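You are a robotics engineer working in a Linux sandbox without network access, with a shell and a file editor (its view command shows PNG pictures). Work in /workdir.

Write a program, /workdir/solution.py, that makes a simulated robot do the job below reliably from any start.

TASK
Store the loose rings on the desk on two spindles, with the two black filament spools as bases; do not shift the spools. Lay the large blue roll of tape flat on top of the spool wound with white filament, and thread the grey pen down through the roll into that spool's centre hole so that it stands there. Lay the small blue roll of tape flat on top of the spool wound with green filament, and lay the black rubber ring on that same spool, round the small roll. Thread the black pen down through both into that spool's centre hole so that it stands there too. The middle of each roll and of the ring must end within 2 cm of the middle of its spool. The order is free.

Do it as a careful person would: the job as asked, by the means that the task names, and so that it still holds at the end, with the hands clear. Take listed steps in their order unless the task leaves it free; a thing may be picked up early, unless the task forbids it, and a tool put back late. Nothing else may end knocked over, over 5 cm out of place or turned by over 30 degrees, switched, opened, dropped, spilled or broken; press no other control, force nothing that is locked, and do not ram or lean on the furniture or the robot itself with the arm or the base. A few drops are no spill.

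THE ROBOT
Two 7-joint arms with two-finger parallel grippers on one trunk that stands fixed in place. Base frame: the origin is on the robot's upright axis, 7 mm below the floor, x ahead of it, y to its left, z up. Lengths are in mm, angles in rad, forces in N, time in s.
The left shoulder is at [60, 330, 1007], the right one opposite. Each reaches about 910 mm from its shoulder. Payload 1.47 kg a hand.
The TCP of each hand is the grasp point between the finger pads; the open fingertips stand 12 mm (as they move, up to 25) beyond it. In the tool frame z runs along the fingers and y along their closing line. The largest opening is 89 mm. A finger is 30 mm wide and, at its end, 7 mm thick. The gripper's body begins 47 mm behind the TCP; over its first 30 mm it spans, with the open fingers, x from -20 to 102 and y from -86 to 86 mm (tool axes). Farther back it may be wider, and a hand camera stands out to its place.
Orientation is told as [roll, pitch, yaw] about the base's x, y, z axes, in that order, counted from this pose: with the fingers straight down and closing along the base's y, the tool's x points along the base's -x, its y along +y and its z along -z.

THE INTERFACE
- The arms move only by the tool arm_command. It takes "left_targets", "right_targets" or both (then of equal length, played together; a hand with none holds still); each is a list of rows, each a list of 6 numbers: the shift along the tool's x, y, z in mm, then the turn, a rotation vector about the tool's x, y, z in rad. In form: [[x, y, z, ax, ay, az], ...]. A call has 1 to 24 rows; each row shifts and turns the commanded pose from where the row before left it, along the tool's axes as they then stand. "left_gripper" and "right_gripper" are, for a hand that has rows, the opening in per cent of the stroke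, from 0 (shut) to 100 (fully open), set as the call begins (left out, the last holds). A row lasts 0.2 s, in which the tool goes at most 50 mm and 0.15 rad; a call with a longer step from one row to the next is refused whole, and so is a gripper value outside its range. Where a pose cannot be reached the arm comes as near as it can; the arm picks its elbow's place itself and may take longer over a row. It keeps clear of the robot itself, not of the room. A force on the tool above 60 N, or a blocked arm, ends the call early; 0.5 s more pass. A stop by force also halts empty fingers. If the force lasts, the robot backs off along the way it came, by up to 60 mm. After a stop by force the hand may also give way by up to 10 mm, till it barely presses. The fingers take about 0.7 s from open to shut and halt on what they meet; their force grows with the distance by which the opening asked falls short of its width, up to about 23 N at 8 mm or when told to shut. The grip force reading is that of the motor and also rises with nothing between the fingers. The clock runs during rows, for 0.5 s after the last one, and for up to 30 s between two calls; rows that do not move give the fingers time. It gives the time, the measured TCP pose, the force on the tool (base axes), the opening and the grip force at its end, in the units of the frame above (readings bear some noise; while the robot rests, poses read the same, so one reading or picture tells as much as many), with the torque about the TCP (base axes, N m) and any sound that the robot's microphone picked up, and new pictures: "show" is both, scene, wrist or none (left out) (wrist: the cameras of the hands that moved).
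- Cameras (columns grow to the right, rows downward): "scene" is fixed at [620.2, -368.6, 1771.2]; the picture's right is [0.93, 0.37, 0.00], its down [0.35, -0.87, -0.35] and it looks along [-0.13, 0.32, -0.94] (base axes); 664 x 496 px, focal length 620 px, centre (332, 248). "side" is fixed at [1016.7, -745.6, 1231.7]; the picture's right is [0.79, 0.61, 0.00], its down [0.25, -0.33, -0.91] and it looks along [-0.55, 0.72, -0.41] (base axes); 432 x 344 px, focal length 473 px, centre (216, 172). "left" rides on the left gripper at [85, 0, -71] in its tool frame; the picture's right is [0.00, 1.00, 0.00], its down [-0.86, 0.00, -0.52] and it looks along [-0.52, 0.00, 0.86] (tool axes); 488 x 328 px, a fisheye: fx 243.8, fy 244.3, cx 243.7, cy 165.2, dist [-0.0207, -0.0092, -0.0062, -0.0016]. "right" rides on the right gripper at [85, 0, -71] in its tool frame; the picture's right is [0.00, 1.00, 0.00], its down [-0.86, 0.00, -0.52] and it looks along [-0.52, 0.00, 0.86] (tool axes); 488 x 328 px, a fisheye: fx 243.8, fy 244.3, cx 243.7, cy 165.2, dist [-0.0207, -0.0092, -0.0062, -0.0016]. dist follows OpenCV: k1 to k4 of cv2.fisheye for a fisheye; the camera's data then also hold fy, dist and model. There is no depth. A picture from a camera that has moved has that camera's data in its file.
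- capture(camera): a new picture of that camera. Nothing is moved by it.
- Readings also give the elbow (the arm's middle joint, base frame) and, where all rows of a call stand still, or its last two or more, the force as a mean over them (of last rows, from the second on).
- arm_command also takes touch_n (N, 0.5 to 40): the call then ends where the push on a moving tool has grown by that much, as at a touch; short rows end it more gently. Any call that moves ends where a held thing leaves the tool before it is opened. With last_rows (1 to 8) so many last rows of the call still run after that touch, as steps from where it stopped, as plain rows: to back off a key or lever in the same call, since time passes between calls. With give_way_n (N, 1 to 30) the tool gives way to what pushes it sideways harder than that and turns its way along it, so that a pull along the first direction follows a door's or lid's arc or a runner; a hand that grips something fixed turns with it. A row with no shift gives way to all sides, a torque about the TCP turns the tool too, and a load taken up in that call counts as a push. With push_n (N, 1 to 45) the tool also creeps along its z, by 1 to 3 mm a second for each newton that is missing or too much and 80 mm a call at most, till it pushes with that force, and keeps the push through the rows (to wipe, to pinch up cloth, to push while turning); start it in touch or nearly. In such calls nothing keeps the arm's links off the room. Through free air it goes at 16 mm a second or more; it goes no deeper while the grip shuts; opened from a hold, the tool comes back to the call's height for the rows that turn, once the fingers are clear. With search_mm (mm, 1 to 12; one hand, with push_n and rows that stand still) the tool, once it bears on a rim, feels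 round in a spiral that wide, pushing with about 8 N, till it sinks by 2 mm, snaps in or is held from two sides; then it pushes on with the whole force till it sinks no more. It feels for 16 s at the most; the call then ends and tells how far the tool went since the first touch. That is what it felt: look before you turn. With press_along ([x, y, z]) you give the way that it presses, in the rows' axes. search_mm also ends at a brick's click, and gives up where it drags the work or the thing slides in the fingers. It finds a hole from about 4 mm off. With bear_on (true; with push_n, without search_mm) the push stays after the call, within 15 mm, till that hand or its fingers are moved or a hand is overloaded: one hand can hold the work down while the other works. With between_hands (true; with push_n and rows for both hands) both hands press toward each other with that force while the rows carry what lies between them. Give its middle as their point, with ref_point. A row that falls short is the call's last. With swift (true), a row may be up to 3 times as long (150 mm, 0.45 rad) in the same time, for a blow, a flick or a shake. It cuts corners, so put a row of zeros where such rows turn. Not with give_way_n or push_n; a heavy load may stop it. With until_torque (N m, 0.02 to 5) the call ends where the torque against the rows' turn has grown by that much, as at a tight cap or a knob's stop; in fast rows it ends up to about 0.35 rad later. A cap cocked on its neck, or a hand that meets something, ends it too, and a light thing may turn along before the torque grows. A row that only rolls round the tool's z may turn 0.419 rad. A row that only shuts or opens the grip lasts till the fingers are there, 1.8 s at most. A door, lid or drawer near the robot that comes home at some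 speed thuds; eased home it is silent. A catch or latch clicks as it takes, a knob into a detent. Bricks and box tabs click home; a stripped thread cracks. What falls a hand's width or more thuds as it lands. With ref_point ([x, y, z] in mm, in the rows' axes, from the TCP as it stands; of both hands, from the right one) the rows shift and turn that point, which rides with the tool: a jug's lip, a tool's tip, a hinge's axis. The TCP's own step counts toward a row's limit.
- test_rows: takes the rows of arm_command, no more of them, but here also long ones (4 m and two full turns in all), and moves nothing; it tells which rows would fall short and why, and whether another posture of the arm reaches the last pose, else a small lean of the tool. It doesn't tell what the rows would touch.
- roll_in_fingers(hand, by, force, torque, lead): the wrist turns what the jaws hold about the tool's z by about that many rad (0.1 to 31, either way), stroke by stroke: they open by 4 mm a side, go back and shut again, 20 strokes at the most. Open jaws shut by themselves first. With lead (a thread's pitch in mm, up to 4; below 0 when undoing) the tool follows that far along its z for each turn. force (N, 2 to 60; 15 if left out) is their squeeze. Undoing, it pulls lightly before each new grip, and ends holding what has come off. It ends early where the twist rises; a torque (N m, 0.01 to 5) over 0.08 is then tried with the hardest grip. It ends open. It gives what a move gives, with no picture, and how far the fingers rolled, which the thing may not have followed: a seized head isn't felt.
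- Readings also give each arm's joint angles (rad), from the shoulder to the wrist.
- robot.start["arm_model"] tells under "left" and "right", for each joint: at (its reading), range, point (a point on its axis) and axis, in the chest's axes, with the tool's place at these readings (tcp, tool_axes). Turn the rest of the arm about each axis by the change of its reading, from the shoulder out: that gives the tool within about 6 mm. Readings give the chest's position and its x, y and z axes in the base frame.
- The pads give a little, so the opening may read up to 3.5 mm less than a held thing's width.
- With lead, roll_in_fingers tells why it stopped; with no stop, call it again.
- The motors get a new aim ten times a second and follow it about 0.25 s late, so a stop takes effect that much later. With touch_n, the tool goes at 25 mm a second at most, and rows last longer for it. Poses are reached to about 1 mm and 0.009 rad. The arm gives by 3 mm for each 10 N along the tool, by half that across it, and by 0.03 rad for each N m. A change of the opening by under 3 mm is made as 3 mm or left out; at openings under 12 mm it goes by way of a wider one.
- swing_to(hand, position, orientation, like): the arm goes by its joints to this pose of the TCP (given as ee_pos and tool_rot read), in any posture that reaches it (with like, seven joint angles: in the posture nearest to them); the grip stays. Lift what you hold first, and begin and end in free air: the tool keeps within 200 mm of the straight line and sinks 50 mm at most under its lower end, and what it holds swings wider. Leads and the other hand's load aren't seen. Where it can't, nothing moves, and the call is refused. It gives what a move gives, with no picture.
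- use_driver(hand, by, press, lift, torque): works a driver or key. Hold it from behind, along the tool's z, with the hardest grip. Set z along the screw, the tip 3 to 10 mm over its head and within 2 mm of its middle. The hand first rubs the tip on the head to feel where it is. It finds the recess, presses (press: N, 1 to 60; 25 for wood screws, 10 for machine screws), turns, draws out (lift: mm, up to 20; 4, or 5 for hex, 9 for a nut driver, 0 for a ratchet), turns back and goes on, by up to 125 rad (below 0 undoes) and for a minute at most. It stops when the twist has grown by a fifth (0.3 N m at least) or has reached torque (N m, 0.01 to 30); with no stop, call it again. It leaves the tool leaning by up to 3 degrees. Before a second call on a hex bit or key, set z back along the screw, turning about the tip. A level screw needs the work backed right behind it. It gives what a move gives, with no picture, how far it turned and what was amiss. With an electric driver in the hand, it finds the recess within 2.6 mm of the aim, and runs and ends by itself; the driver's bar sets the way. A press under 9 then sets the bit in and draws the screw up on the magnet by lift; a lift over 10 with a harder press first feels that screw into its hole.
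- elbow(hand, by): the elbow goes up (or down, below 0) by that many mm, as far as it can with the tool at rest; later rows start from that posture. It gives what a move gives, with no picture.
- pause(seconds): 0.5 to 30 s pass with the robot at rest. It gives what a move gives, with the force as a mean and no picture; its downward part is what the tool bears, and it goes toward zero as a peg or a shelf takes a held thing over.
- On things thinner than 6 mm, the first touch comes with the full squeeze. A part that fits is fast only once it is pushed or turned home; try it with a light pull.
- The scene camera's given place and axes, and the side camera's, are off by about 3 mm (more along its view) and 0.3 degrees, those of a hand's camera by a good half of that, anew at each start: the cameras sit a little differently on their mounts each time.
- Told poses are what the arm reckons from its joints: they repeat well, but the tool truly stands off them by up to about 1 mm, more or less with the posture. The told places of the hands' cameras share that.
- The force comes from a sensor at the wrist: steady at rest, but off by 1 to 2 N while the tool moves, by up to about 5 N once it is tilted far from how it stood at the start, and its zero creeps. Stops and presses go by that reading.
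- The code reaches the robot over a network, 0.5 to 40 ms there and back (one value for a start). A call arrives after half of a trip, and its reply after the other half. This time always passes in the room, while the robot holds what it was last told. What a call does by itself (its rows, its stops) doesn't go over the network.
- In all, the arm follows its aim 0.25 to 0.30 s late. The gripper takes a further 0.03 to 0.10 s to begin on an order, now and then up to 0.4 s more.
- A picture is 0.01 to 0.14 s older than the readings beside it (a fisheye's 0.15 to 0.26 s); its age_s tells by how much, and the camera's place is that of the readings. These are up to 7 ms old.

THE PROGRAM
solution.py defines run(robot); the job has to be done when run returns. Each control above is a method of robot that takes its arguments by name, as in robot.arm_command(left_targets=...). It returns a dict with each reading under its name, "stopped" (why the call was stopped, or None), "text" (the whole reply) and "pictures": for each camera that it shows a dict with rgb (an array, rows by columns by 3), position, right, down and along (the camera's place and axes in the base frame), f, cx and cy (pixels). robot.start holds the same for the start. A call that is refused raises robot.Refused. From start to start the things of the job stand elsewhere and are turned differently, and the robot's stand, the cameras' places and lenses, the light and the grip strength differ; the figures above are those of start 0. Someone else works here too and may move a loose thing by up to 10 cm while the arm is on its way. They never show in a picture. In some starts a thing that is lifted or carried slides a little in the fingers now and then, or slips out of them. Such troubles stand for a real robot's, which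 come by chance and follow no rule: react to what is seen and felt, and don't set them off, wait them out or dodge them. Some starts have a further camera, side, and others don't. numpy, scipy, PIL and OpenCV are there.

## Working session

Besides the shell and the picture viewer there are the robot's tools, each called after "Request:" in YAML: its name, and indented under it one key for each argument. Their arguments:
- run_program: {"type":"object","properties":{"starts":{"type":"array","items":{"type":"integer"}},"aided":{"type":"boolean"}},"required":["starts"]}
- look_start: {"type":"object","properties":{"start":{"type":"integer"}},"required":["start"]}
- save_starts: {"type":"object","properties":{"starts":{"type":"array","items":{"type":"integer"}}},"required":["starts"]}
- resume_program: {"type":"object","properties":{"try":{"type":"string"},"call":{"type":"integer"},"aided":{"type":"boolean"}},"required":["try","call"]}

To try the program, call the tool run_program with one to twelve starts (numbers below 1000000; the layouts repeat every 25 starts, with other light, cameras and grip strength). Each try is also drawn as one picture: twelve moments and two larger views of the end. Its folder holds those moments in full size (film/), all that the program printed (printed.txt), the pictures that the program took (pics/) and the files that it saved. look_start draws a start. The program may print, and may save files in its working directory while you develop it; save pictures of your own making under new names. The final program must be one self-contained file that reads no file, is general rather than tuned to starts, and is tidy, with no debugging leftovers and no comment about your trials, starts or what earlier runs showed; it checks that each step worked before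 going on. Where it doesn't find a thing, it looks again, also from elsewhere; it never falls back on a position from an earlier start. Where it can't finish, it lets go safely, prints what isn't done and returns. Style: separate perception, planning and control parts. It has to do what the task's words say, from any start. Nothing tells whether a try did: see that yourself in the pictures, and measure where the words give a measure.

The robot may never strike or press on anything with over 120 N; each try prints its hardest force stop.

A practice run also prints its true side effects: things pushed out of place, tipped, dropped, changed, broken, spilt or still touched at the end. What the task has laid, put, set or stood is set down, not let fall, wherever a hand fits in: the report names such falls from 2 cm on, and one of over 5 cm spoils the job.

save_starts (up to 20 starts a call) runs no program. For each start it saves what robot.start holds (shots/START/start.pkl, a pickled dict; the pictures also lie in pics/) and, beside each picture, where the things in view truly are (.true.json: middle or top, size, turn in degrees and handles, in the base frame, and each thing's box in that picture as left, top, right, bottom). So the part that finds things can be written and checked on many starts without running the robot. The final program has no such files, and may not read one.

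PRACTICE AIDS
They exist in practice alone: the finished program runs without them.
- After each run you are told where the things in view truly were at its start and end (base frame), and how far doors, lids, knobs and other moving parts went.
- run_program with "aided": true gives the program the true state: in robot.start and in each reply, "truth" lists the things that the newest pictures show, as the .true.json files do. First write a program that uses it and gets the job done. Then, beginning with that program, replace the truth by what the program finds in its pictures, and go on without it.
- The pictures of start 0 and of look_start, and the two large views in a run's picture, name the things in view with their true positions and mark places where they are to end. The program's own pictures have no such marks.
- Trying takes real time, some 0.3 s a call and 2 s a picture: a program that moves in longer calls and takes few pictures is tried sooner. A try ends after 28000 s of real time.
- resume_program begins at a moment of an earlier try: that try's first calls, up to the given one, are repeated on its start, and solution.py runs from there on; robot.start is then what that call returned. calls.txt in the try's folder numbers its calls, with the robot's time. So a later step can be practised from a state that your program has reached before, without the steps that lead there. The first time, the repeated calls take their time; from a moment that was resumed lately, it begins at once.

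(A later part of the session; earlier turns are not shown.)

View /tmp/ma.png

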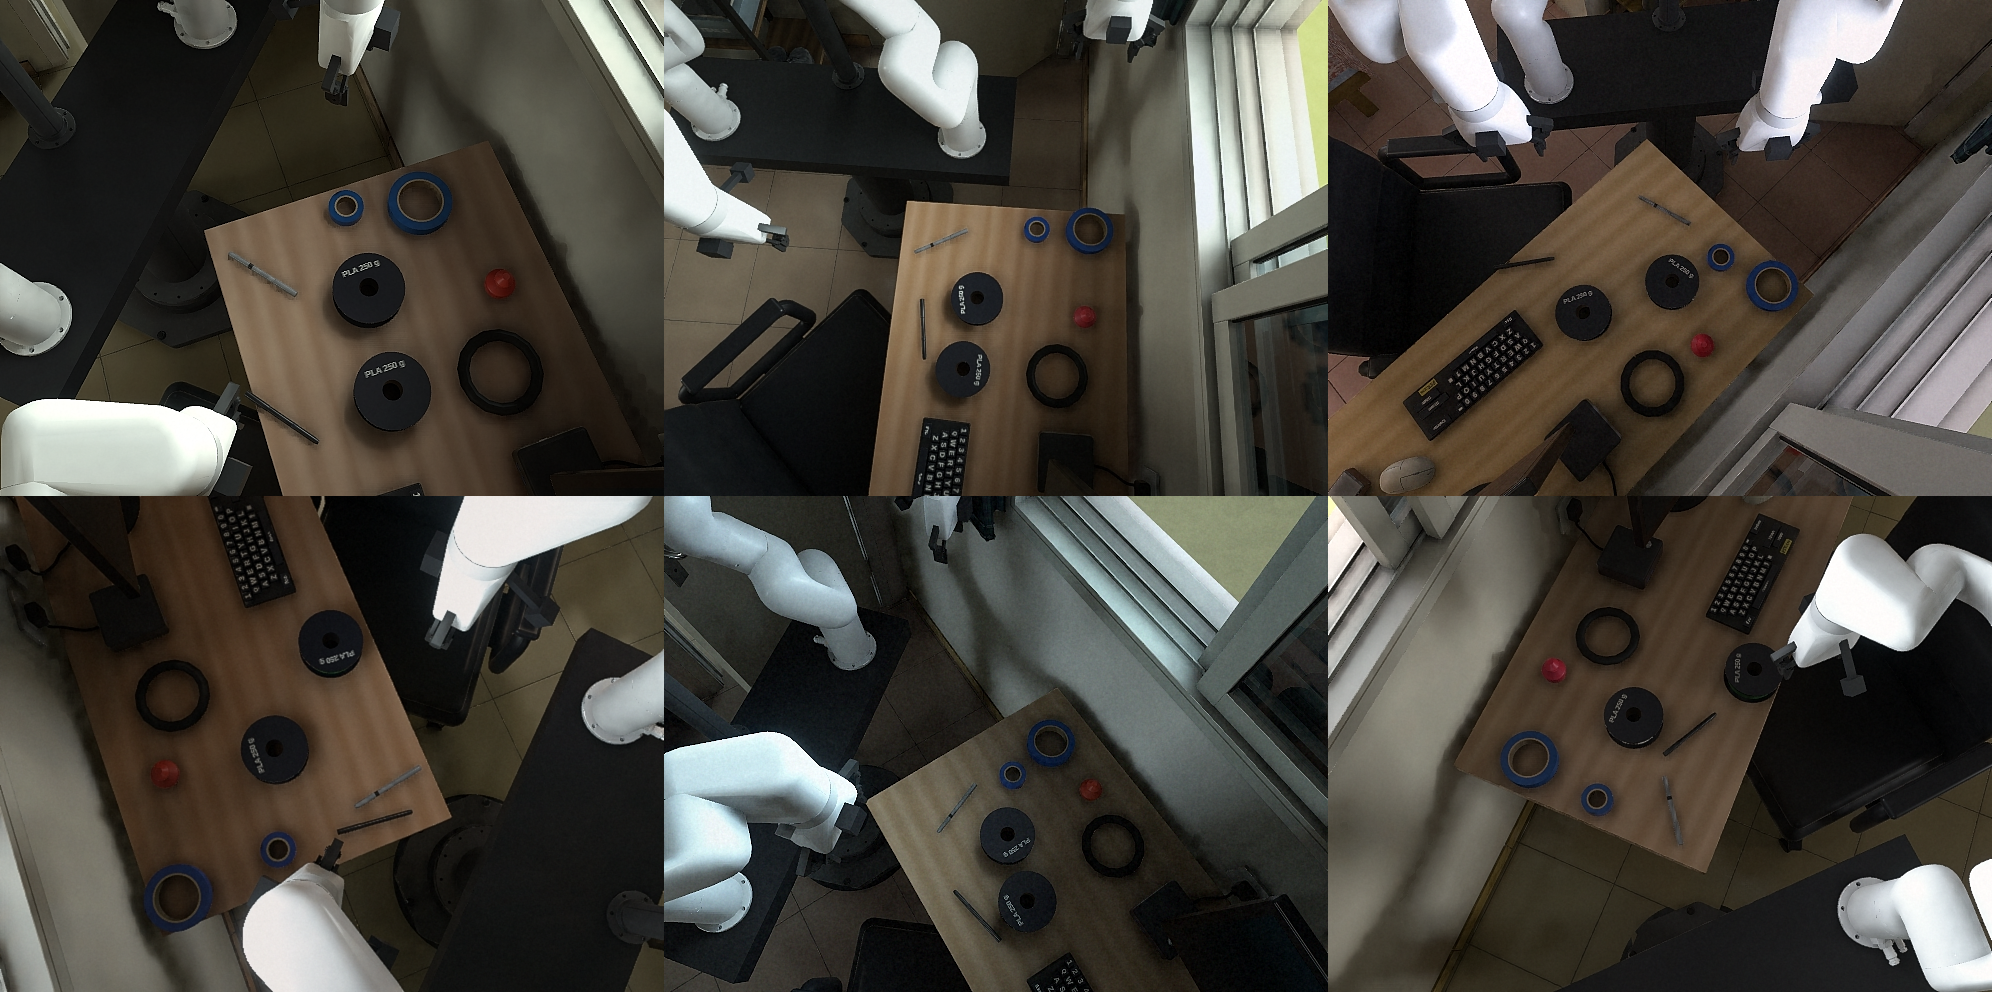

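View /tmp/mb.png

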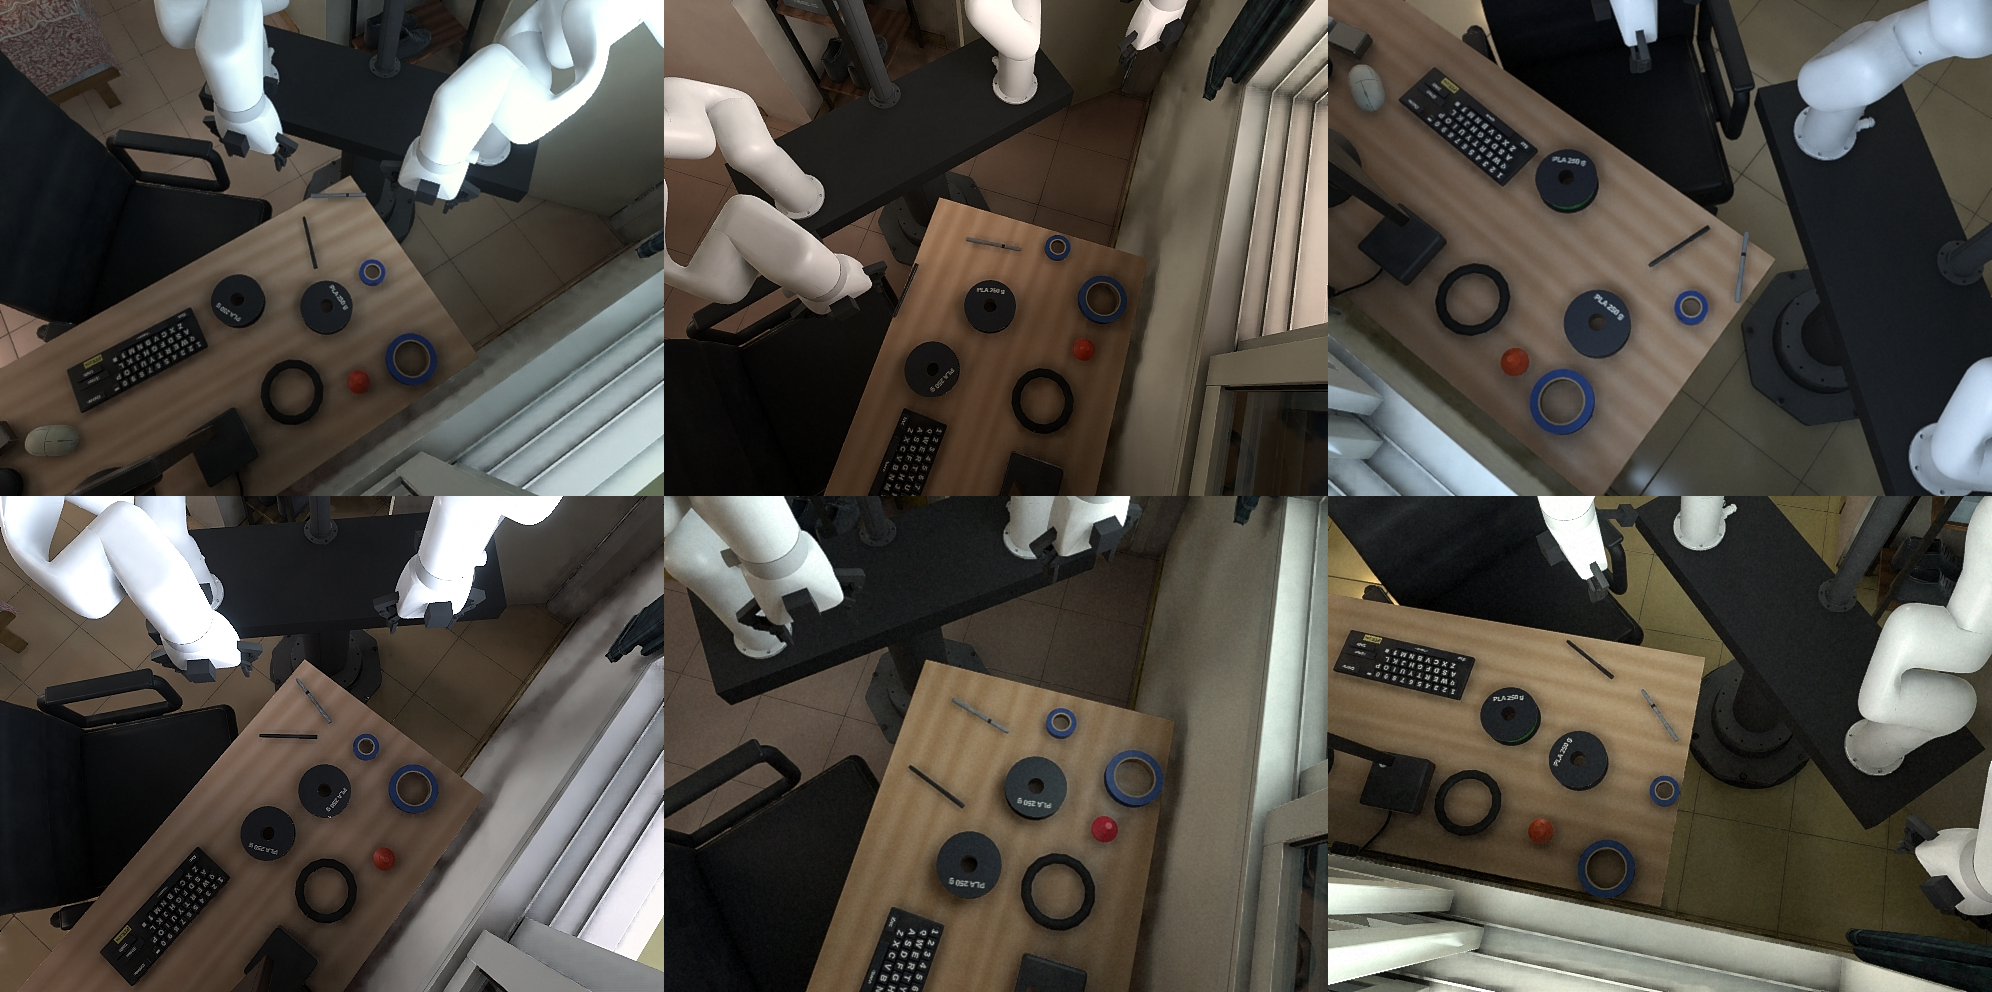

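```bash
cd /workdir; cat > /tmp/m.py <<'E'
import pickle,numpy as np,cv2
ims=[]
for s in range(12):
    S=pickle.load(open(f'shots/{s}/start.pkl','rb'))
    ims.append(S['pictures']['side']['rgb'])
m=np.vstack([np.hstack(ims[i:i+4]) for i in (0,4,8)])
m=(255*(m/255.)**0.7).astype(np.uint8)
cv2.imwrite(f'/tmp/ma.png',m[:,:,::-1])
S=pickle.load(open(f'shots/0/start.pkl','rb'))
a=S['pictures']['scene']['rgb'][150:460,200:570]
a=cv2.resize(a,None,fx=2.5,fy=2.5,interpolation=cv2.INTER_CUBIC)
b=cv2.resize(S['pictures']['side']['rgb'][165:320,200:400],None,fx=5,fy=5,interpolation=cv2.INTER_CUBIC)
m=np.hstack([a,b])
m=(255*(m/255.)**0.55).astype(np.uint8)
cv2.imwrite(f'/tmp/mb.png',m[:,:,::-1])
E
python3 /tmp/m.py
```

```text
(no output)
```

View /tmp/ma.png

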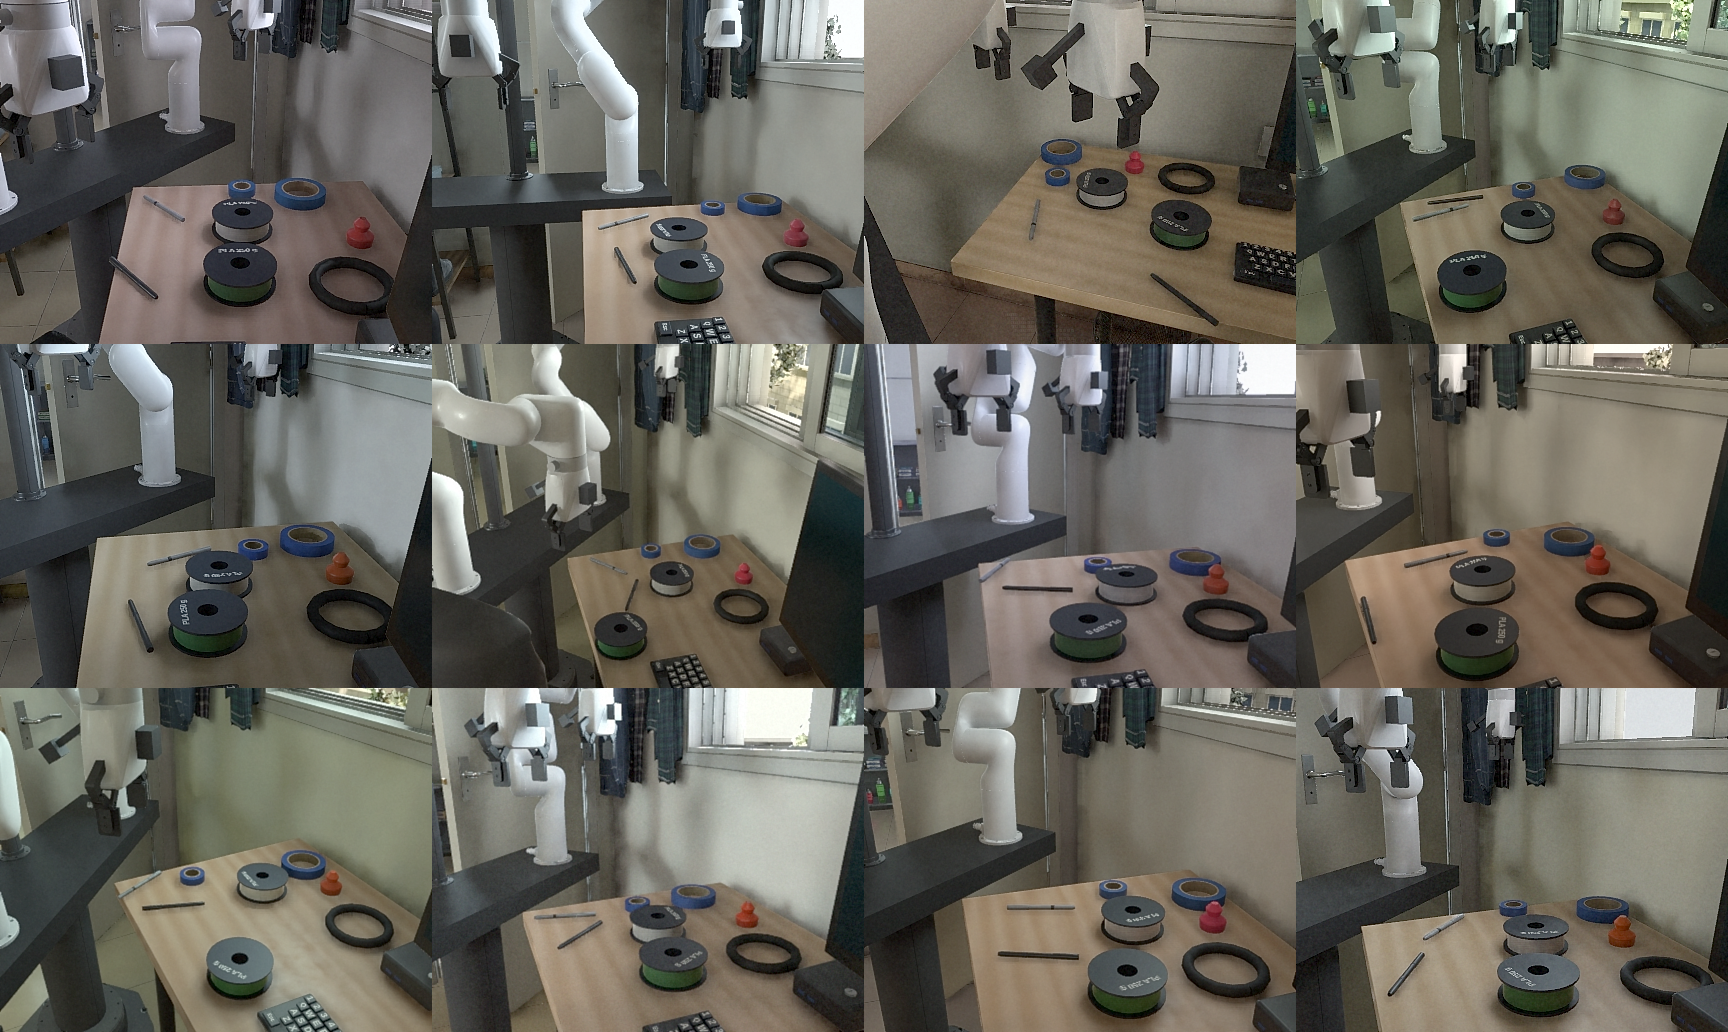

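View /tmp/mb.png

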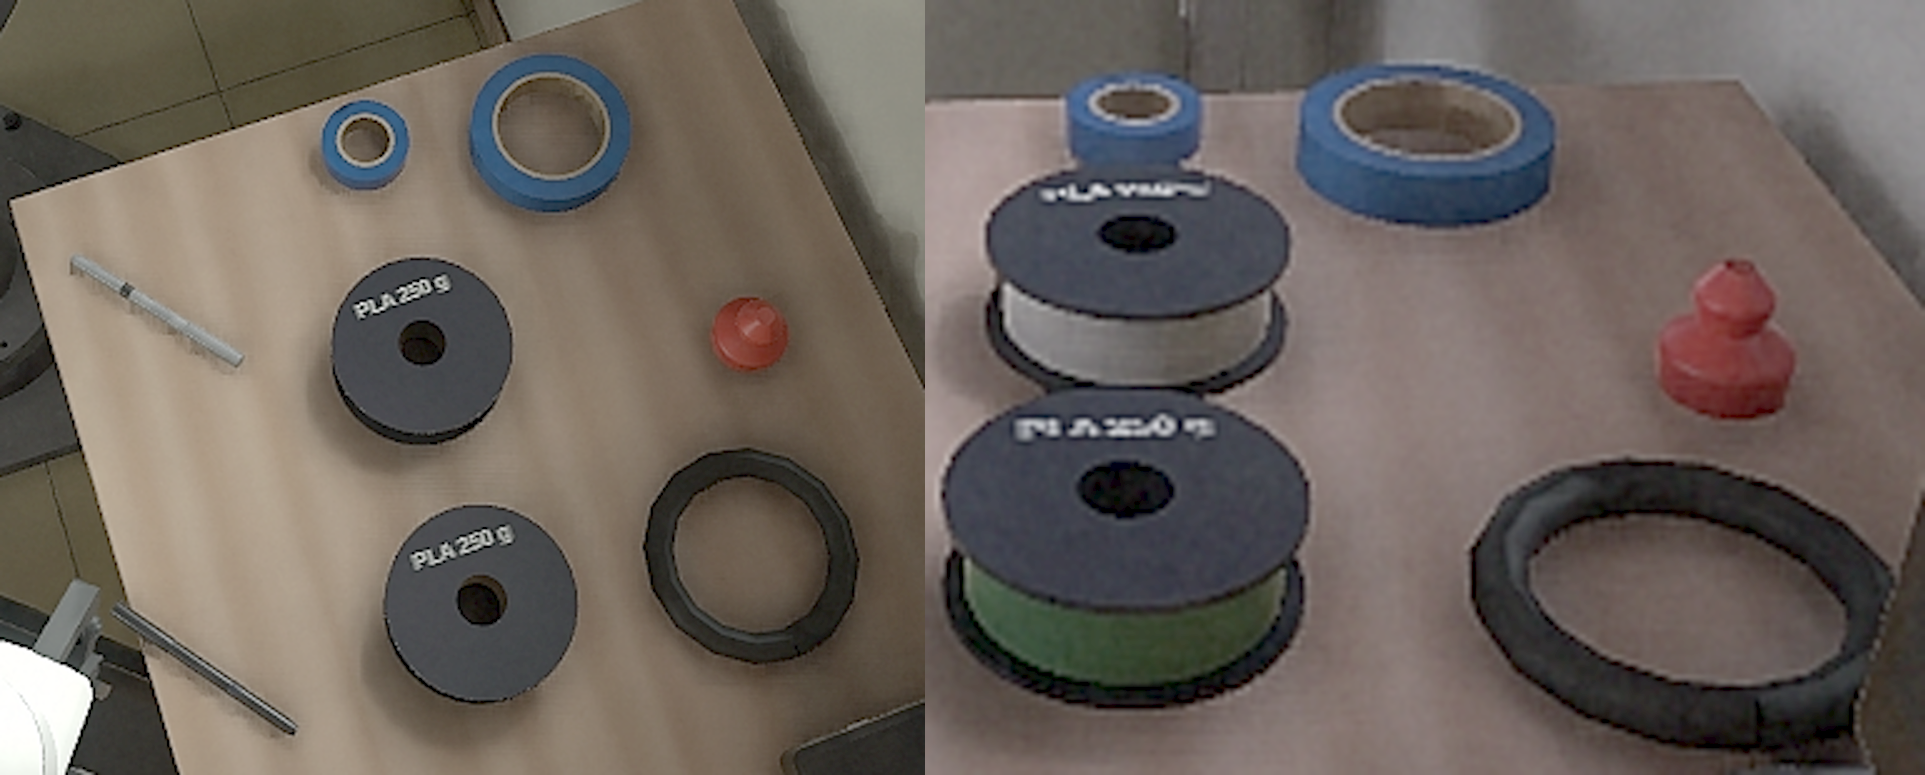

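```bash
mkdir -p /workdir/dev; cd /workdir; cat > dev/base.py <<'E'
import numpy as np, pickle, time, os, sys
from scipy.spatial.transform import Rotation as Rot
R0=np.diag([-1.,1,-1])
def rpy2R(r): return Rot.from_euler('xyz',r).as_matrix()@R0
def R2rpy(R): return Rot.from_matrix(R@R0).as_euler('xyz')
def ori(yaw,pitch=0,roll=0): return rpy2R([roll,pitch,yaw])
LOG=[]
class A:
    def __init__(s,robot):
        s.r=robot; s.s=robot.start
        s.cmd={h:s.pose(h) for h in('left','right')}
    def pose(s,h): return np.array(s.s[h+'_ee_pos']),rpy2R(s.s[h+'_tool_rot'])
    def rec(s,tag,r):
        if 'left_ee_pos' in r: s.s=r
        LOG.append((tag,r)); return r
    def move(s,h,p=None,R=None,grip=None,step=40,ang=0.12,tag='',hold=0,chunk=24,**kw):
        p0,Ra=s.cmd[h]
        p=p0 if p is None else np.array(p,float); R=Ra if R is None else R
        rv=Rot.from_matrix(Ra.T@R).as_rotvec()
        n=max(1,int(np.ceil(max(np.linalg.norm(p-p0)/step,np.linalg.norm(rv)/ang))))
        rows=[]
        for i in range(n):
            Ri=Ra@Rot.from_rotvec(rv*i/n).as_matrix()
            rows.append([*(Ri.T@(p-p0)/n),*(rv/n)])
        rows+=[[0]*6]*hold
        rows=[[float(x) for x in r] for r in rows]
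        for i in range(0,len(rows),chunk):
            k=dict(kw); k[h+'_targets']=rows[i:i+chunk]
            if grip is not None: k[h+'_gripper']=grip
            if i+chunk<len(rows): k.pop('show',None)
            r=s.rec(tag,s.r.arm_command(**k))
            if r['stopped']: break
        s.cmd[h]=(p,R)
        if r['stopped'] or np.linalg.norm(s.pose(h)[0]-p)>5: s.cmd[h]=s.pose(h)
        print(tag,h,'t',r['t'],'want',p.round(1),'got',r[h+'_ee_pos'],r[h+'_tool_rot'],'F',r[h+'_ft_force'],'w',r[h+'_width'],r[h+'_finger_force'],'q',r[h+'_joint angles'],r['stopped'])
        return r
    def cap(s,c,tag=''):
        r=s.r.capture(camera=c); LOG.append((tag,r)); return r
def save(): pickle.dump(LOG,open('log.pkl','wb'))
def things(r):
    t=r['truth']
    if isinstance(t,dict): t=t.get('things',t)
    return t
E
cat > dev/e1.py <<'E'
def run(robot):
    print(os.getcwd(),os.listdir('.'),sys.version,os.cpu_count())
    a=A(robot)
    T=things(robot.start)
    print(str(T)[:600])
    h='right'
    try:
        r=a.move(h,[520,-230,950],ori(0),tag='hover',show='both',chunk=2); print(r['text']); print(r.keys())
        r=a.cap('side'); print(r.keys(), r['text'])
        r=a.move(h,[500,-200,800],grip=0,tag='closed',show='wrist')
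        a.cap('side')
        for g in (0,15,30,50,70,100):
            a.move(h,[500,-200,778],grip=g,hold=3,tag='pre')
            r=a.move(h,[500,-200,755],step=1,touch_n=2,tag=f'touch{g}')
            if g==0: print(r['text'])
            r=a.move(h,hold=3,tag='still')
        for pt in (0.26,0.52,0.79):
            a.move(h,[500,-200,790],ori(0),grip=15)
            a.move(h,[500,-200,782],ori(0,pt),grip=15,hold=3,tag='pre')
            r=a.move(h,[500,-200,759],step=1,touch_n=2,tag=f'tilt{pt}')
            a.cap('side')
        a.cap('scene')
        a.move(h,[500,-200,880],ori(0),grip=100)
        a.move(h,[640,-221,880],ori(0),tag='spool',show='wrist',chunk=2)
        a.move(h,[680,-221,880],ori(0),tag='spool',show='wrist',chunk=2)
        print(robot.test_rows(right_targets=[[-300,0,0,0,0,0]]))
        print(robot.test_rows(right_targets=[[100,0,0,0,0,0],[0,0,0,0,0,1.5]]))
        print(robot.test_rows(right_targets=[[100,0,0,0,0,0],[0,0,0,0,0,-1.5]]))
        a.move(h,[740,-150,860],ori(0.26,-0.4),tag='ring',show='both',chunk=2)
        a.cap('side')
        a.move(h,[475,51,880],ori(0.6,0),tag='small',show='wrist',chunk=2)
        a.move(h,[386,-115,850],ori(0.6,0),tag='pen',show='wrist',chunk=2)
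        a.move(h,[513,-321,850],ori(0,0),tag='pen',show='wrist',chunk=2)
    finally: save()
E
cat dev/base.py dev/e1.py > solution.py
```

```text
(no output)
```

Request:
run_program:
  starts: [0]
  aided: true

```text
start 0: the program ran to its end; ended at 74 s after 60 calls; force stops 0; side effects: none; picture: runs/002_start0/film.png
truly, at the start (base frame, mm): masking tape middle [593.0, 108.0, 759.0], turned -46.0 degrees; filament spool middle [566.0, -79.0, 767.0], turned 43.0 degrees; pen middle [386.0, -115.0, 751.0], turned -10.0 degrees; insulating tape middle [475.0, 51.0, 756.0], turned 142.0 degrees; filament spool middle [660.0, -221.0, 767.0], turned 41.0 degrees; ball stand middle [812.0, -123.0, 757.0], turned -49.0 degrees; pen middle [513.0, -321.0, 751.0], turned 169.0 degrees; keyboard esc key middle [691.0, -406.0, 762.0], slid to -0.0 (shut 0.0, open 3.0); keyboard letter z key middle [715.0, -403.0, 762.0], slid to -0.0 (shut 0.0, open 3.0); keyboard letter a key middle [726.0, -385.0, 762.0], slid to -0.0 (shut 0.0, open 3.0); keyboard letter x key middle [727.0, -418.0, 762.0], slid to -0.0 (shut 0.0, open 3.0); keyboard letter s key middle [738.0, -400.0, 762.0], slid to -0.0 (shut 0.0, open 3.0); keyboard letter q key middle [737.0, -368.0, 762.0], slid to -0.0 (shut 0.0, open 3.0); keyboard letter c key middle [739.0, -434.0, 762.0], slid to -0.0 (shut 0.0, open 3.0); keyboard letter d key middle [750.0, -415.0, 762.0], slid to -0.0 (shut 0.0, open 3.0); keyboard letter w key middle [749.0, -383.0, 762.0], slid to -0.0 (shut 0.0, open 3.0)
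truly, at the end (base frame, mm): masking tape middle [593.0, 108.0, 759.0], turned -46.0 degrees; filament spool middle [566.0, -79.0, 767.0], turned 43.0 degrees; pen middle [386.0, -115.0, 751.0], turned -10.0 degrees; insulating tape middle [475.0, 51.0, 756.0], turned 142.0 degrees; filament spool middle [660.0, -221.0, 767.0], turned 41.0 degrees; ball stand middle [812.0, -123.0, 757.0], turned -49.0 degrees; pen middle [513.0, -321.0, 751.0], turned 169.0 degrees; keyboard esc key middle [691.0, -406.0, 762.0], slid to -0.0 (shut 0.0, open 3.0); keyboard letter z key middle [715.0, -403.0, 762.0], slid to -0.0 (shut 0.0, open 3.0); keyboard letter a key middle [726.0, -385.0, 762.0], slid to -0.0 (shut 0.0, open 3.0); keyboard letter q key middle [737.0, -368.0, 762.0], slid to -0.0 (shut 0.0, open 3.0); keyboard letter x key middle [727.0, -418.0, 762.0], slid to -0.0 (shut 0.0, open 3.0); keyboard one key middle [748.0, -350.0, 762.0], slid to -0.0 (shut 0.0, open 3.0); keyboard letter s key middle [738.0, -400.0, 762.0], slid to -0.0 (shut 0.0, open 3.0); keyboard letter w key middle [749.0, -383.0, 762.0], slid to -0.0 (shut 0.0, open 3.0); keyboard two key middle [760.0, -365.0, 762.0], slid to -0.0 (shut 0.0, open 3.0)
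truly, parts that move: keyboard esc key slides from 0 (shut) to 3 (open) mm: -0 at the start, -0 to -0 on the way, -0 at the end; keyboard letter z key slides from 0 (shut) to 3 (open) mm: -0 at the start, -0 to -0 on the way, -0 at the end; keyboard letter a key slides from 0 (shut) to 3 (open) mm: -0 at the start, -0 to -0 on the way, -0 at the end; keyboard letter x key slides from 0 (shut) to 3 (open) mm: -0 at the start, -0 to -0 on the way, -0 at the end; keyboard letter s key slides from 0 (shut) to 3 (open) mm: -0 at the start, -0 to -0 on the way, -0 at the end; keyboard letter q key slides from 0 (shut) to 3 (open) mm: -0 at the start, -0 to -0 on the way, -0 at the end; keyboard letter c key slides from 0 (shut) to 3 (open) mm: -0 at the start, -0 to -0 on the way, -0 at the end; keyboard letter d key slides from 0 (shut) to 3 (open) mm: -0 at the start, -0 to -0 on the way, -0 at the end
40.0, 10.0, 9.0], 'yaw': 169.0, 'tilt': 0, 'foot_top_z': [747.0, 756.0]}, {'name': 'keyboard one key', 'centre': [748.0, -350.0, 762.0], 'handles': [[748.0, -350.0, 764.0]], 'moves': 'slides', 'axis': [0.0, 0.0, -1.0], 'now': -0.0, 'shut_open': [0.0, 3.0]}, {'name': 'keyboard letter q key', 'centre': [737.0, -368.0, 762.0], 'handles': [[737.0, -368.0, 764.0]], 'moves': 'slides', 'axis': [0.0, 0.0, -1.0], 'now': -0.0, 'shut_open': [0.0, 3.0]}, {'name': 'keyboard two key', 'centre': [760.0, -365.0, 762.0], 'handles': [[760.0, -365.0, 764.0]], 'moves': 'slides', 'axis': [0.0, 0.0, -1.0], 'now': -0.0, 'shut_open': [0.0, 3.0]}, {'name': 'keyboard letter a key', 'centre': [726.0, -385.0, 762.0], 'handles': [[726.0, -385.0, 764.0]], 'moves': 'slides', 'axis': [0.0, 0.0, -1.0], 'now': -0.0, 'shut_open': [0.0, 3.0]}, {'name': 'keyboard letter w key', 'centre': [749.0, -383.0, 762.0],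 'handles': [[749.0, -383.0, 764.0]], 'moves': 'slides', 'axis': [0.0, 0.0, -1.0], 'now': -0.0, 'shut_open': [0.0, 3.0]}, {'name': 'keyboard three key', 'centre': [772.0, -380.0, 762.0], 'handles': [[772.0, -380.0, 764.0]], 'moves': 'slides', 'axis': [0.0, 0.0, -1.0], 'now': -0.0, 'shut_open': [0.0, 3.0]}, {'name': 'keyboard esc key', 'centre': [691.0, -406.0, 762.0], 'handles': [[691.0, -406.0, 764.0]], 'moves': 'slides', 'axis': [0.0, 0.0, -1.0], 'now': -0.0, 'shut_open': [0.0, 3.0]}, {'name': 'keyboard letter z key', 'centre': [715.0, -403.0, 762.0], 'handles': [[715.0, -403.0, 764.0]], 'moves': 'slides', 'axis': [0.0, 0.0, -1.0], 'now': -0.0, 'shut_open': [0.0, 3.0]}, {'name': 'keyboard letter s key', 'centre': [738.0, -400.0, 762.0], 'handles': [[738.0, -400.0, 764.0]], 'moves': 'slides', 'axis': [0.0, 0.0, -1.0], 'now': -0.0, 'shut_open': [0.0, 3.0]}], 'pictures': {}}
ring right t 62.0 want [ 740. -150.  860.] got [740.7, -150.9, 859.7] [-0.006, -0.394, 0.262] F [-0.1, -0.1, 0.0] w 88.8 0.0 q [2.588, -1.166, -1.861, 1.475, -1.372, 1.021, -2.499] None
small right t 66.7 want [475.  51. 880.] got [502.7, 30.7, 877.5] [-0.011, -0.04, 0.564] F [-0.2, 0.2, -0.1] w 88.8 0.0 q [2.826, -1.037, -1.71, 1.712, -1.087, 1.358, -2.391] None
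pen right t 69.0 want [ 386. -115.  850.] got [498.1, 25.2, 876.6] [-0.011, -0.04, 0.564] F [-0.2, 0.2, -0.1] w 88.8 0.1 q [2.8, -1.031, -1.7, 1.745, -1.087, 1.351, -2.384] None
pen right t 74.0 want [ 513. -321.  850.] got [513.6, -321.2, 849.5] [0.002, 0.005, 0.001] F [0.1, 0.0, -0.2] w 88.8 0.0 q [1.805, -1.011, -1.562, 2.173, -1.084, 1.272, -2.379] None
```

```bash
cd /workdir; ls runs/*/ runs/002_start0/pics; cut -c1-330 runs/002_start0/printed.txt | grep -v '^left_\|^chest'; python3 - <<'E'
import pickle,numpy as np,cv2
L=pickle.load(open('runs/002_start0/log.pkl','rb'))
W=[r['pictures']['right']['rgb'] for t,r in L if 'right' in r.get('pictures',{})]
S=[r['pictures']['side']['rgb'] for t,r in L if 'side' in r.get('pictures',{})]
print(len(W),len(S))
g=lambda m:(255*(m/255.)**0.7).astype(np.uint8)[:,:,::-1]
cv2.imwrite('/tmp/ma.png',g(np.vstack([np.hstack(W[:4]),np.hstack(W[4:8])])))
cv2.imwrite('/tmp/mb.png',cv2.resize(g(np.vstack([np.hstack(S[:3]),np.hstack(S[-3:])])),None,fx=1.4,fy=1.4,interpolation=cv2.INTER_CUBIC))
E
```

```text
runs/002_start0/:
calls.txt
film
film.png
log.pkl
pics
printed.txt
solution.py

runs/002_start0/pics:
000_left.json
000_left.png
000_right.json
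000_right.png
000_scene.json
000_scene.png
000_side.json
000_side.png
003_right.json
003_right.png
003_scene.json
003_scene.png
004_side.json
004_side.png
005_right.json
005_right.png
006_side.json
006_side.png
035_side.json
035_side.png
040_side.json
040_side.png
045_side.json
045_side.png
046_scene.json
046_scene.png
049_right.json
049_right.png
050_right.json
050_right.png
056_right.json
056_right.png
056_scene.json
056_scene.png
057_side.json
057_side.png
062_right.json
062_right.png
066_right.json
066_right.png
072_right.json
072_right.png
/workdir/runs/002_start0 ['.link', 'solution.py', 'printed.txt', 'pics'] 3.13.15 (main, Aug  5 2026, 12:25:43) [GCC 15.3.0] 2
[{'name': 'masking tape', 'centre': [593.0, 108.0, 759.0], 'size': [112.0, 112.0, 25.0], 'yaw': -46.0, 'tilt': 0, 'foot_top_z': [747.0, 772.0]}, {'name': 'filament spool', 'centre': [566.0, -79.0, 767.0], 'size': [120.0, 120.0, 40.0], 'yaw': 43.0, 'tilt': 0, 'foot_top_z': [747.0, 787.0]}, {'name': 'pen', 'centre': [386.0, -115.0
hover right t 2.8 want [ 520. -230.  950.] got [520.4, -230.2, 950.1] [0.0, 0.004, -0.002] F [0.2, 0.2, -0.4] w 88.8 0.1 q [2.012, -0.937, -1.391, 1.99, -0.922, 1.464, -2.258] None
t: 2.8
right_ee_pos: [520.4, -230.2, 950.1]
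right_tool_rot: [0.0, 0.004, -0.002]
right_ft_force: [0.2, 0.2, -0.4]
right_torque: [-0.04, 0.02, 0.01]
right_width: 88.8
right_finger_force: 0.1
right_joint angles: [2.012, -0.937, -1.391, 1.99, -0.922, 1.464, -2.258]
right_elbow: [205.0, -516.0, 1187.8]
right joints allow a turn about the tool's z of: [5.934, -0.873]
dict_keys(['stopped', 'text', 't', 'left_ee_pos', 'left_tool_rot', 'left_ft_force', 'left_torque', 'left_width', 'left_finger_force', 'left_joint angles', 'left_elbow', 'right_ee_pos', 'right_tool_rot', 'right_ft_force', 'right_torque', 'right_width', 'right_finger_force', 'right_joint angles', 'right_elbow', "right joints allow
dict_keys(['stopped', 'text', 'taken', 'truth', 'pictures']) taken
closed right t 4.3 want [ 500. -200.  800.] got [499.7, -199.9, 799.7] [0.0, -0.004, -0.002] F [-0.2, 0.1, 0.1] w 0.0 18.3 q [2.135, -1.038, -1.698, 2.185, -1.183, 1.176, -2.073] None
pre right t 5.7 want [ 500. -200.  778.] got [499.1, -200.3, 777.7] [0.0, -0.004, -0.002] F [-0.2, 0.2, 0.0] w 0.0 18.4 q [2.157, -1.058, -1.754, 2.19, -1.229, 1.141, -2.058] None
touch0 right t 8.0 want [ 500. -200.  755.] got [499.8, -200.1, 771.1] [0.0, -0.004, -0.002] F [-0.2, 0.0, 0.0] w 0.0 18.4 q [2.168, -1.065, -1.773, 2.187, -1.243, 1.131, -2.053] stopped in row 9 (right hand): the force on the tool changed by as much as was asked; the commanded pose now lies on the row's line, as far along as th
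t: 8.0
right_ee_pos: [499.8, -200.1, 771.1]
right_tool_rot: [0.0, -0.004, -0.002]
right_ft_force: [-0.2, 0.0, 0.0]
right_torque: [0.0, -0.04, 0.01]
right_width: 0.0
right_finger_force: 18.4
right_joint angles: [2.168, -1.065, -1.773, 2.187, -1.243, 1.131, -2.053]
right_elbow: [249.0, -517.2, 1140.1]
right joints allow a turn about the tool's z of: [5.76, -1.047]
stopped in row 9 (right hand): the force on the tool changed by as much as was asked; the commanded pose now lies on the row's line, as far along as the tool got
still right t 9.4 want [ 499.8 -200.1  771.1] got [499.8, -200.1, 771.1] [0.0, -0.004, -0.002] F [-0.2, 0.0, 0.0] w 0.0 18.7 q [2.168, -1.065, -1.773, 2.187, -1.243, 1.131, -2.053] None
pre right t 10.8 want [ 500. -200.  778.] got [500.0, -200.3, 777.7] [0.0, -0.004, -0.002] F [0.0, 0.1, -0.1] w 12.9 0.0 q [2.159, -1.056, -1.756, 2.187, -1.229, 1.141, -2.058] None
touch15 right t 12.9 want [ 500. -200.  755.] got [500.1, -199.9, 771.9] [0.0, -0.004, -0.002] F [-0.2, 0.1, 0.0] w 12.9 0.1 q [2.168, -1.063, -1.772, 2.185, -1.239, 1.133, -2.053] stopped in row 8 (right hand): the force on the tool changed by as much as was asked; the commanded pose now lies on the row's line, as far along as 
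still right t 14.3 want [ 500.1 -199.9  771.9] got [500.1, -199.9, 771.9] [0.0, -0.004, -0.002] F [-0.2, 0.2, -0.2] w 12.9 0.0 q [2.168, -1.063, -1.772, 2.187, -1.241, 1.133, -2.053] None
pre right t 15.7 want [ 500. -200.  778.] got [500.1, -200.0, 777.8] [0.0, -0.004, -0.002] F [-0.1, 0.2, -0.1] w 26.9 0.1 q [2.161, -1.056, -1.756, 2.187, -1.227, 1.14, -2.058] None
touch30 right t 17.9 want [ 500. -200.  755.] got [500.1, -199.6, 771.6] [0.0, -0.004, -0.002] F [-0.2, 0.2, 1.1] w 26.9 0.0 q [2.169, -1.063, -1.773, 2.185, -1.239, 1.131, -2.053] stopped in row 8 (right hand): the force on the tool changed by as much as was asked; the commanded pose now lies on the row's line, as far along as 
still right t 19.2 want [ 500.1 -199.6  771.6] got [500.1, -199.7, 771.6] [0.0, -0.004, -0.002] F [0.0, 0.3, 1.1] w 26.9 0.0 q [2.169, -1.063, -1.773, 2.185, -1.239, 1.131, -2.053] None
pre right t 20.6 want [ 500. -200.  778.] got [500.1, -200.6, 777.5] [0.0, -0.004, -0.002] F [-0.1, 0.1, 0.0] w 44.9 0.3 q [2.159, -1.056, -1.758, 2.187, -1.227, 1.14, -2.059] None
touch50 right t 23.1 want [ 500. -200.  755.] got [500.3, -200.2, 770.1] [0.0, -0.002, -0.002] F [-0.3, 0.4, 0.8] w 44.9 0.3 q [2.171, -1.063, -1.777, 2.185, -1.243, 1.129, -2.054] stopped in row 10 (right hand): the force on the tool changed by as much as was asked; the commanded pose now lies on the row's line, as far along as
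still right t 24.4 want [ 500.3 -200.2  770.1] got [500.3, -200.2, 770.1] [0.0, -0.004, -0.002] F [-0.2, 0.5, 0.8] w 44.9 0.1 q [2.171, -1.063, -1.777, 2.185, -1.243, 1.129, -2.054] None
pre right t 25.8 want [ 500. -200.  778.] got [500.1, -200.5, 777.8] [0.0, -0.004, -0.002] F [-0.2, 0.1, -0.1] w 62.1 0.1 q [2.159, -1.054, -1.756, 2.187, -1.225, 1.14, -2.059] None
touch70 right t 28.9 want [ 500. -200.  755.] got [499.8, -200.3, 767.3] [0.0, -0.002, -0.002] F [-0.1, -0.1, 0.4] w 62.1 0.0 q [2.173, -1.065, -1.784, 2.187, -1.248, 1.124, -2.051] stopped in row 13 (right hand): the force on the tool changed by as much as was asked; the commanded pose now lies on the row's line, as far along a
still right t 30.3 want [ 499.8 -200.3  767.3] got [499.9, -200.2, 767.3] [0.0, -0.004, -0.002] F [-0.1, 0.0, 0.1] w 62.1 0.1 q [2.173, -1.065, -1.784, 2.187, -1.248, 1.124, -2.051] None
pre right t 31.7 want [ 500. -200.  778.] got [499.9, -200.2, 778.4] [0.0, -0.004, -0.002] F [-0.1, 0.2, -0.1] w 88.8 0.0 q [2.161, -1.052, -1.756, 2.187, -1.223, 1.14, -2.059] None
touch100 right t 36.4 want [ 500. -200.  755.] got [500.1, -199.9, 759.0] [0.0, -0.002, -0.002] F [0.1, 0.0, 0.3] w 88.8 0.0 q [2.185, -1.073, -1.806, 2.183, -1.265, 1.112, -2.044] stopped in row 21 (right hand): the force on the tool changed by as much as was asked; the commanded pose now lies on the row's line, as far along as
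still right t 37.8 want [ 500.1 -199.9  759. ] got [500.0, -199.9, 759.0] [0.0, -0.002, -0.002] F [-0.1, 0.0, 0.2] w 88.8 0.1 q [2.185, -1.073, -1.806, 2.183, -1.265, 1.112, -2.044] None
 right t 39.1 want [ 500. -200.  790.] got [499.3, -199.8, 790.1] [-0.002, 0.002, -0.002] F [0.0, 0.2, -0.1] w 13.1 0.0 q [2.15, -1.037, -1.728, 2.185, -1.192, 1.159, -2.072] None
pre right t 40.9 want [ 500. -200.  782.] got [499.2, -199.5, 781.8] [0.0, 0.262, 0.007] F [0.0, 0.0, 0.0] w 13.1 0.0 q [2.297, -1.117, -1.794, 1.951, -0.986, 1.368, -2.222] None
tilt0.26 right t 43.1 want [ 500. -200.  759.] got [500.0, -199.8, 774.9] [0.0, 0.262, 0.007] F [-0.1, -0.1, 0.4] w 13.1 0.1 q [2.304, -1.126, -1.808, 1.95, -0.997, 1.358, -2.22] stopped in row 8 (right hand): the force on the tool changed by as much as was asked; the commanded pose now lies on the row's line, as far along as th
 right t 44.3 want [ 500. -200.  790.] got [499.5, -200.1, 790.2] [-0.002, 0.0, -0.003] F [0.2, 0.2, -0.1] w 13.1 0.0 q [2.15, -1.031, -1.731, 2.185, -1.189, 1.152, -2.072] None
pre right t 46.5 want [ 500. -200.  782.] got [500.0, -200.0, 782.1] [0.0, 0.518, -0.004] F [-0.1, 0.0, 0.0] w 13.1 0.1 q [2.459, -1.192, -1.868, 1.674, -0.813, 1.604, -2.318] None
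tilt0.52 right t 48.6 want [ 500. -200.  759.] got [500.0, -199.9, 776.0] [0.0, 0.518, -0.004] F [-0.2, 0.0, 0.5] w 13.1 0.1 q [2.463, -1.201, -1.874, 1.674, -0.822, 1.595, -2.318] stopped in row 8 (right hand): the force on the tool changed by as much as was asked; the commanded pose now lies on the row's line, as far along as 
 right t 50.2 want [ 500. -200.  790.] got [499.9, -200.5, 790.1] [-0.002, 0.003, -0.002] F [-0.2, 0.0, -0.1] w 13.1 0.0 q [2.152, -1.026, -1.735, 2.183, -1.182, 1.15, -2.077] None
pre right t 52.8 want [ 500. -200.  782.] got [499.5, -200.2, 782.1] [0.002, 0.789, 0.003] F [-0.1, 0.0, 0.0] w 13.1 0.1 q [2.651, -1.299, -1.953, 1.33, -0.681, 1.881, -2.405] None
tilt0.79 right t 55.3 want [ 500. -200.  759.] got [499.9, -200.2, 774.9] [0.002, 0.789, 0.003] F [-0.3, -0.1, 0.4] w 13.1 0.0 q [2.655, -1.311, -1.958, 1.328, -0.689, 1.873, -2.409] stopped in row 10 (right hand): the force on the tool changed by as much as was asked; the commanded pose now lies on the row's line, as far along 
 right t 57.3 want [ 500. -200.  880.] got [500.3, -200.8, 880.5] [-0.007, 0.001, 0.0] F [-0.3, -0.5, 0.1] w 88.8 0.0 q [2.066, -0.948, -1.513, 2.131, -1.005, 1.304, -2.147] None
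spool right t 59.2 want [ 640. -221.  880.] got [639.8, -220.9, 879.4] [-0.005, 0.007, 0.002] F [-0.3, 0.3, -0.4] w 88.8 0.1 q [2.433, -1.045, -1.77, 1.564, -1.035, 1.412, -2.389] None
spool right t 60.0 want [ 680. -221.  880.] got [680.1, -221.5, 879.9] [-0.005, 0.005, 0.002] F [-0.1, 0.2, -0.1] w 88.8 0.0 q [2.569, -1.096, -1.827, 1.344, -1.049, 1.461, -2.466] None
{'stopped': None, 'text': 'right hand would fall short: row 1 (row 1: joint 1 at its end (1 is at the shoulder); short by 217.0 mm and 0.0 rad; no clear posture reaches the last pose from here)', 'right hand would fall short': 'row 1 (row 1: joint 1 at its end (1 is at the shoulder); short by 217.0 mm and 0.0 rad; no clear postu
{'stopped': None, 'text': 'every row is in reach', 'every row is in reach': '', 'truth': [{'name': 'masking tape', 'centre': [593.0, 108.0, 759.0], 'size': [112.0, 112.0, 25.0], 'yaw': -46.0, 'tilt': 0, 'foot_top_z': [747.0, 772.0]}, {'name': 'filament spool', 'centre': [566.0, -79.0, 767.0], 'size': [120.0, 120.0, 40.0], 'yaw':
{'stopped': None, 'text': 'right hand would fall short: row 2 (row 2: joint 7 at its end (1 is at the shoulder); short by 0.0 mm and 0.593 rad; another posture of the arm reaches the last pose)', 'right hand would fall short': 'row 2 (row 2: joint 7 at its end (1 is at the shoulder); short by 0.0 mm and 0.593 rad; another postur
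ring right t 62.0 want [ 740. -150.  860.] got [740.7, -150.9, 859.7] [-0.006, -0.394, 0.262] F [-0.1, -0.1, 0.0] w 88.8 0.0 q [2.588, -1.166, -1.861, 1.475, -1.372, 1.021, -2.499] None
small right t 66.7 want [475.  51. 880.] got [502.7, 30.7, 877.5] [-0.011, -0.04, 0.564] F [-0.2, 0.2, -0.1] w 88.8 0.0 q [2.826, -1.037, -1.71, 1.712, -1.087, 1.358, -2.391] None
pen right t 69.0 want [ 386. -115.  850.] got [498.1, 25.2, 876.6] [-0.011, -0.04, 0.564] F [-0.2, 0.2, -0.1] w 88.8 0.1 q [2.8, -1.031, -1.7, 1.745, -1.087, 1.351, -2.384] None
pen right t 74.0 want [ 513. -321.  850.] got [513.6, -321.2, 849.5] [0.002, 0.005, 0.001] F [0.1, 0.0, -0.2] w 88.8 0.0 q [1.805, -1.011, -1.562, 2.173, -1.084, 1.272, -2.379] None
8 6
```

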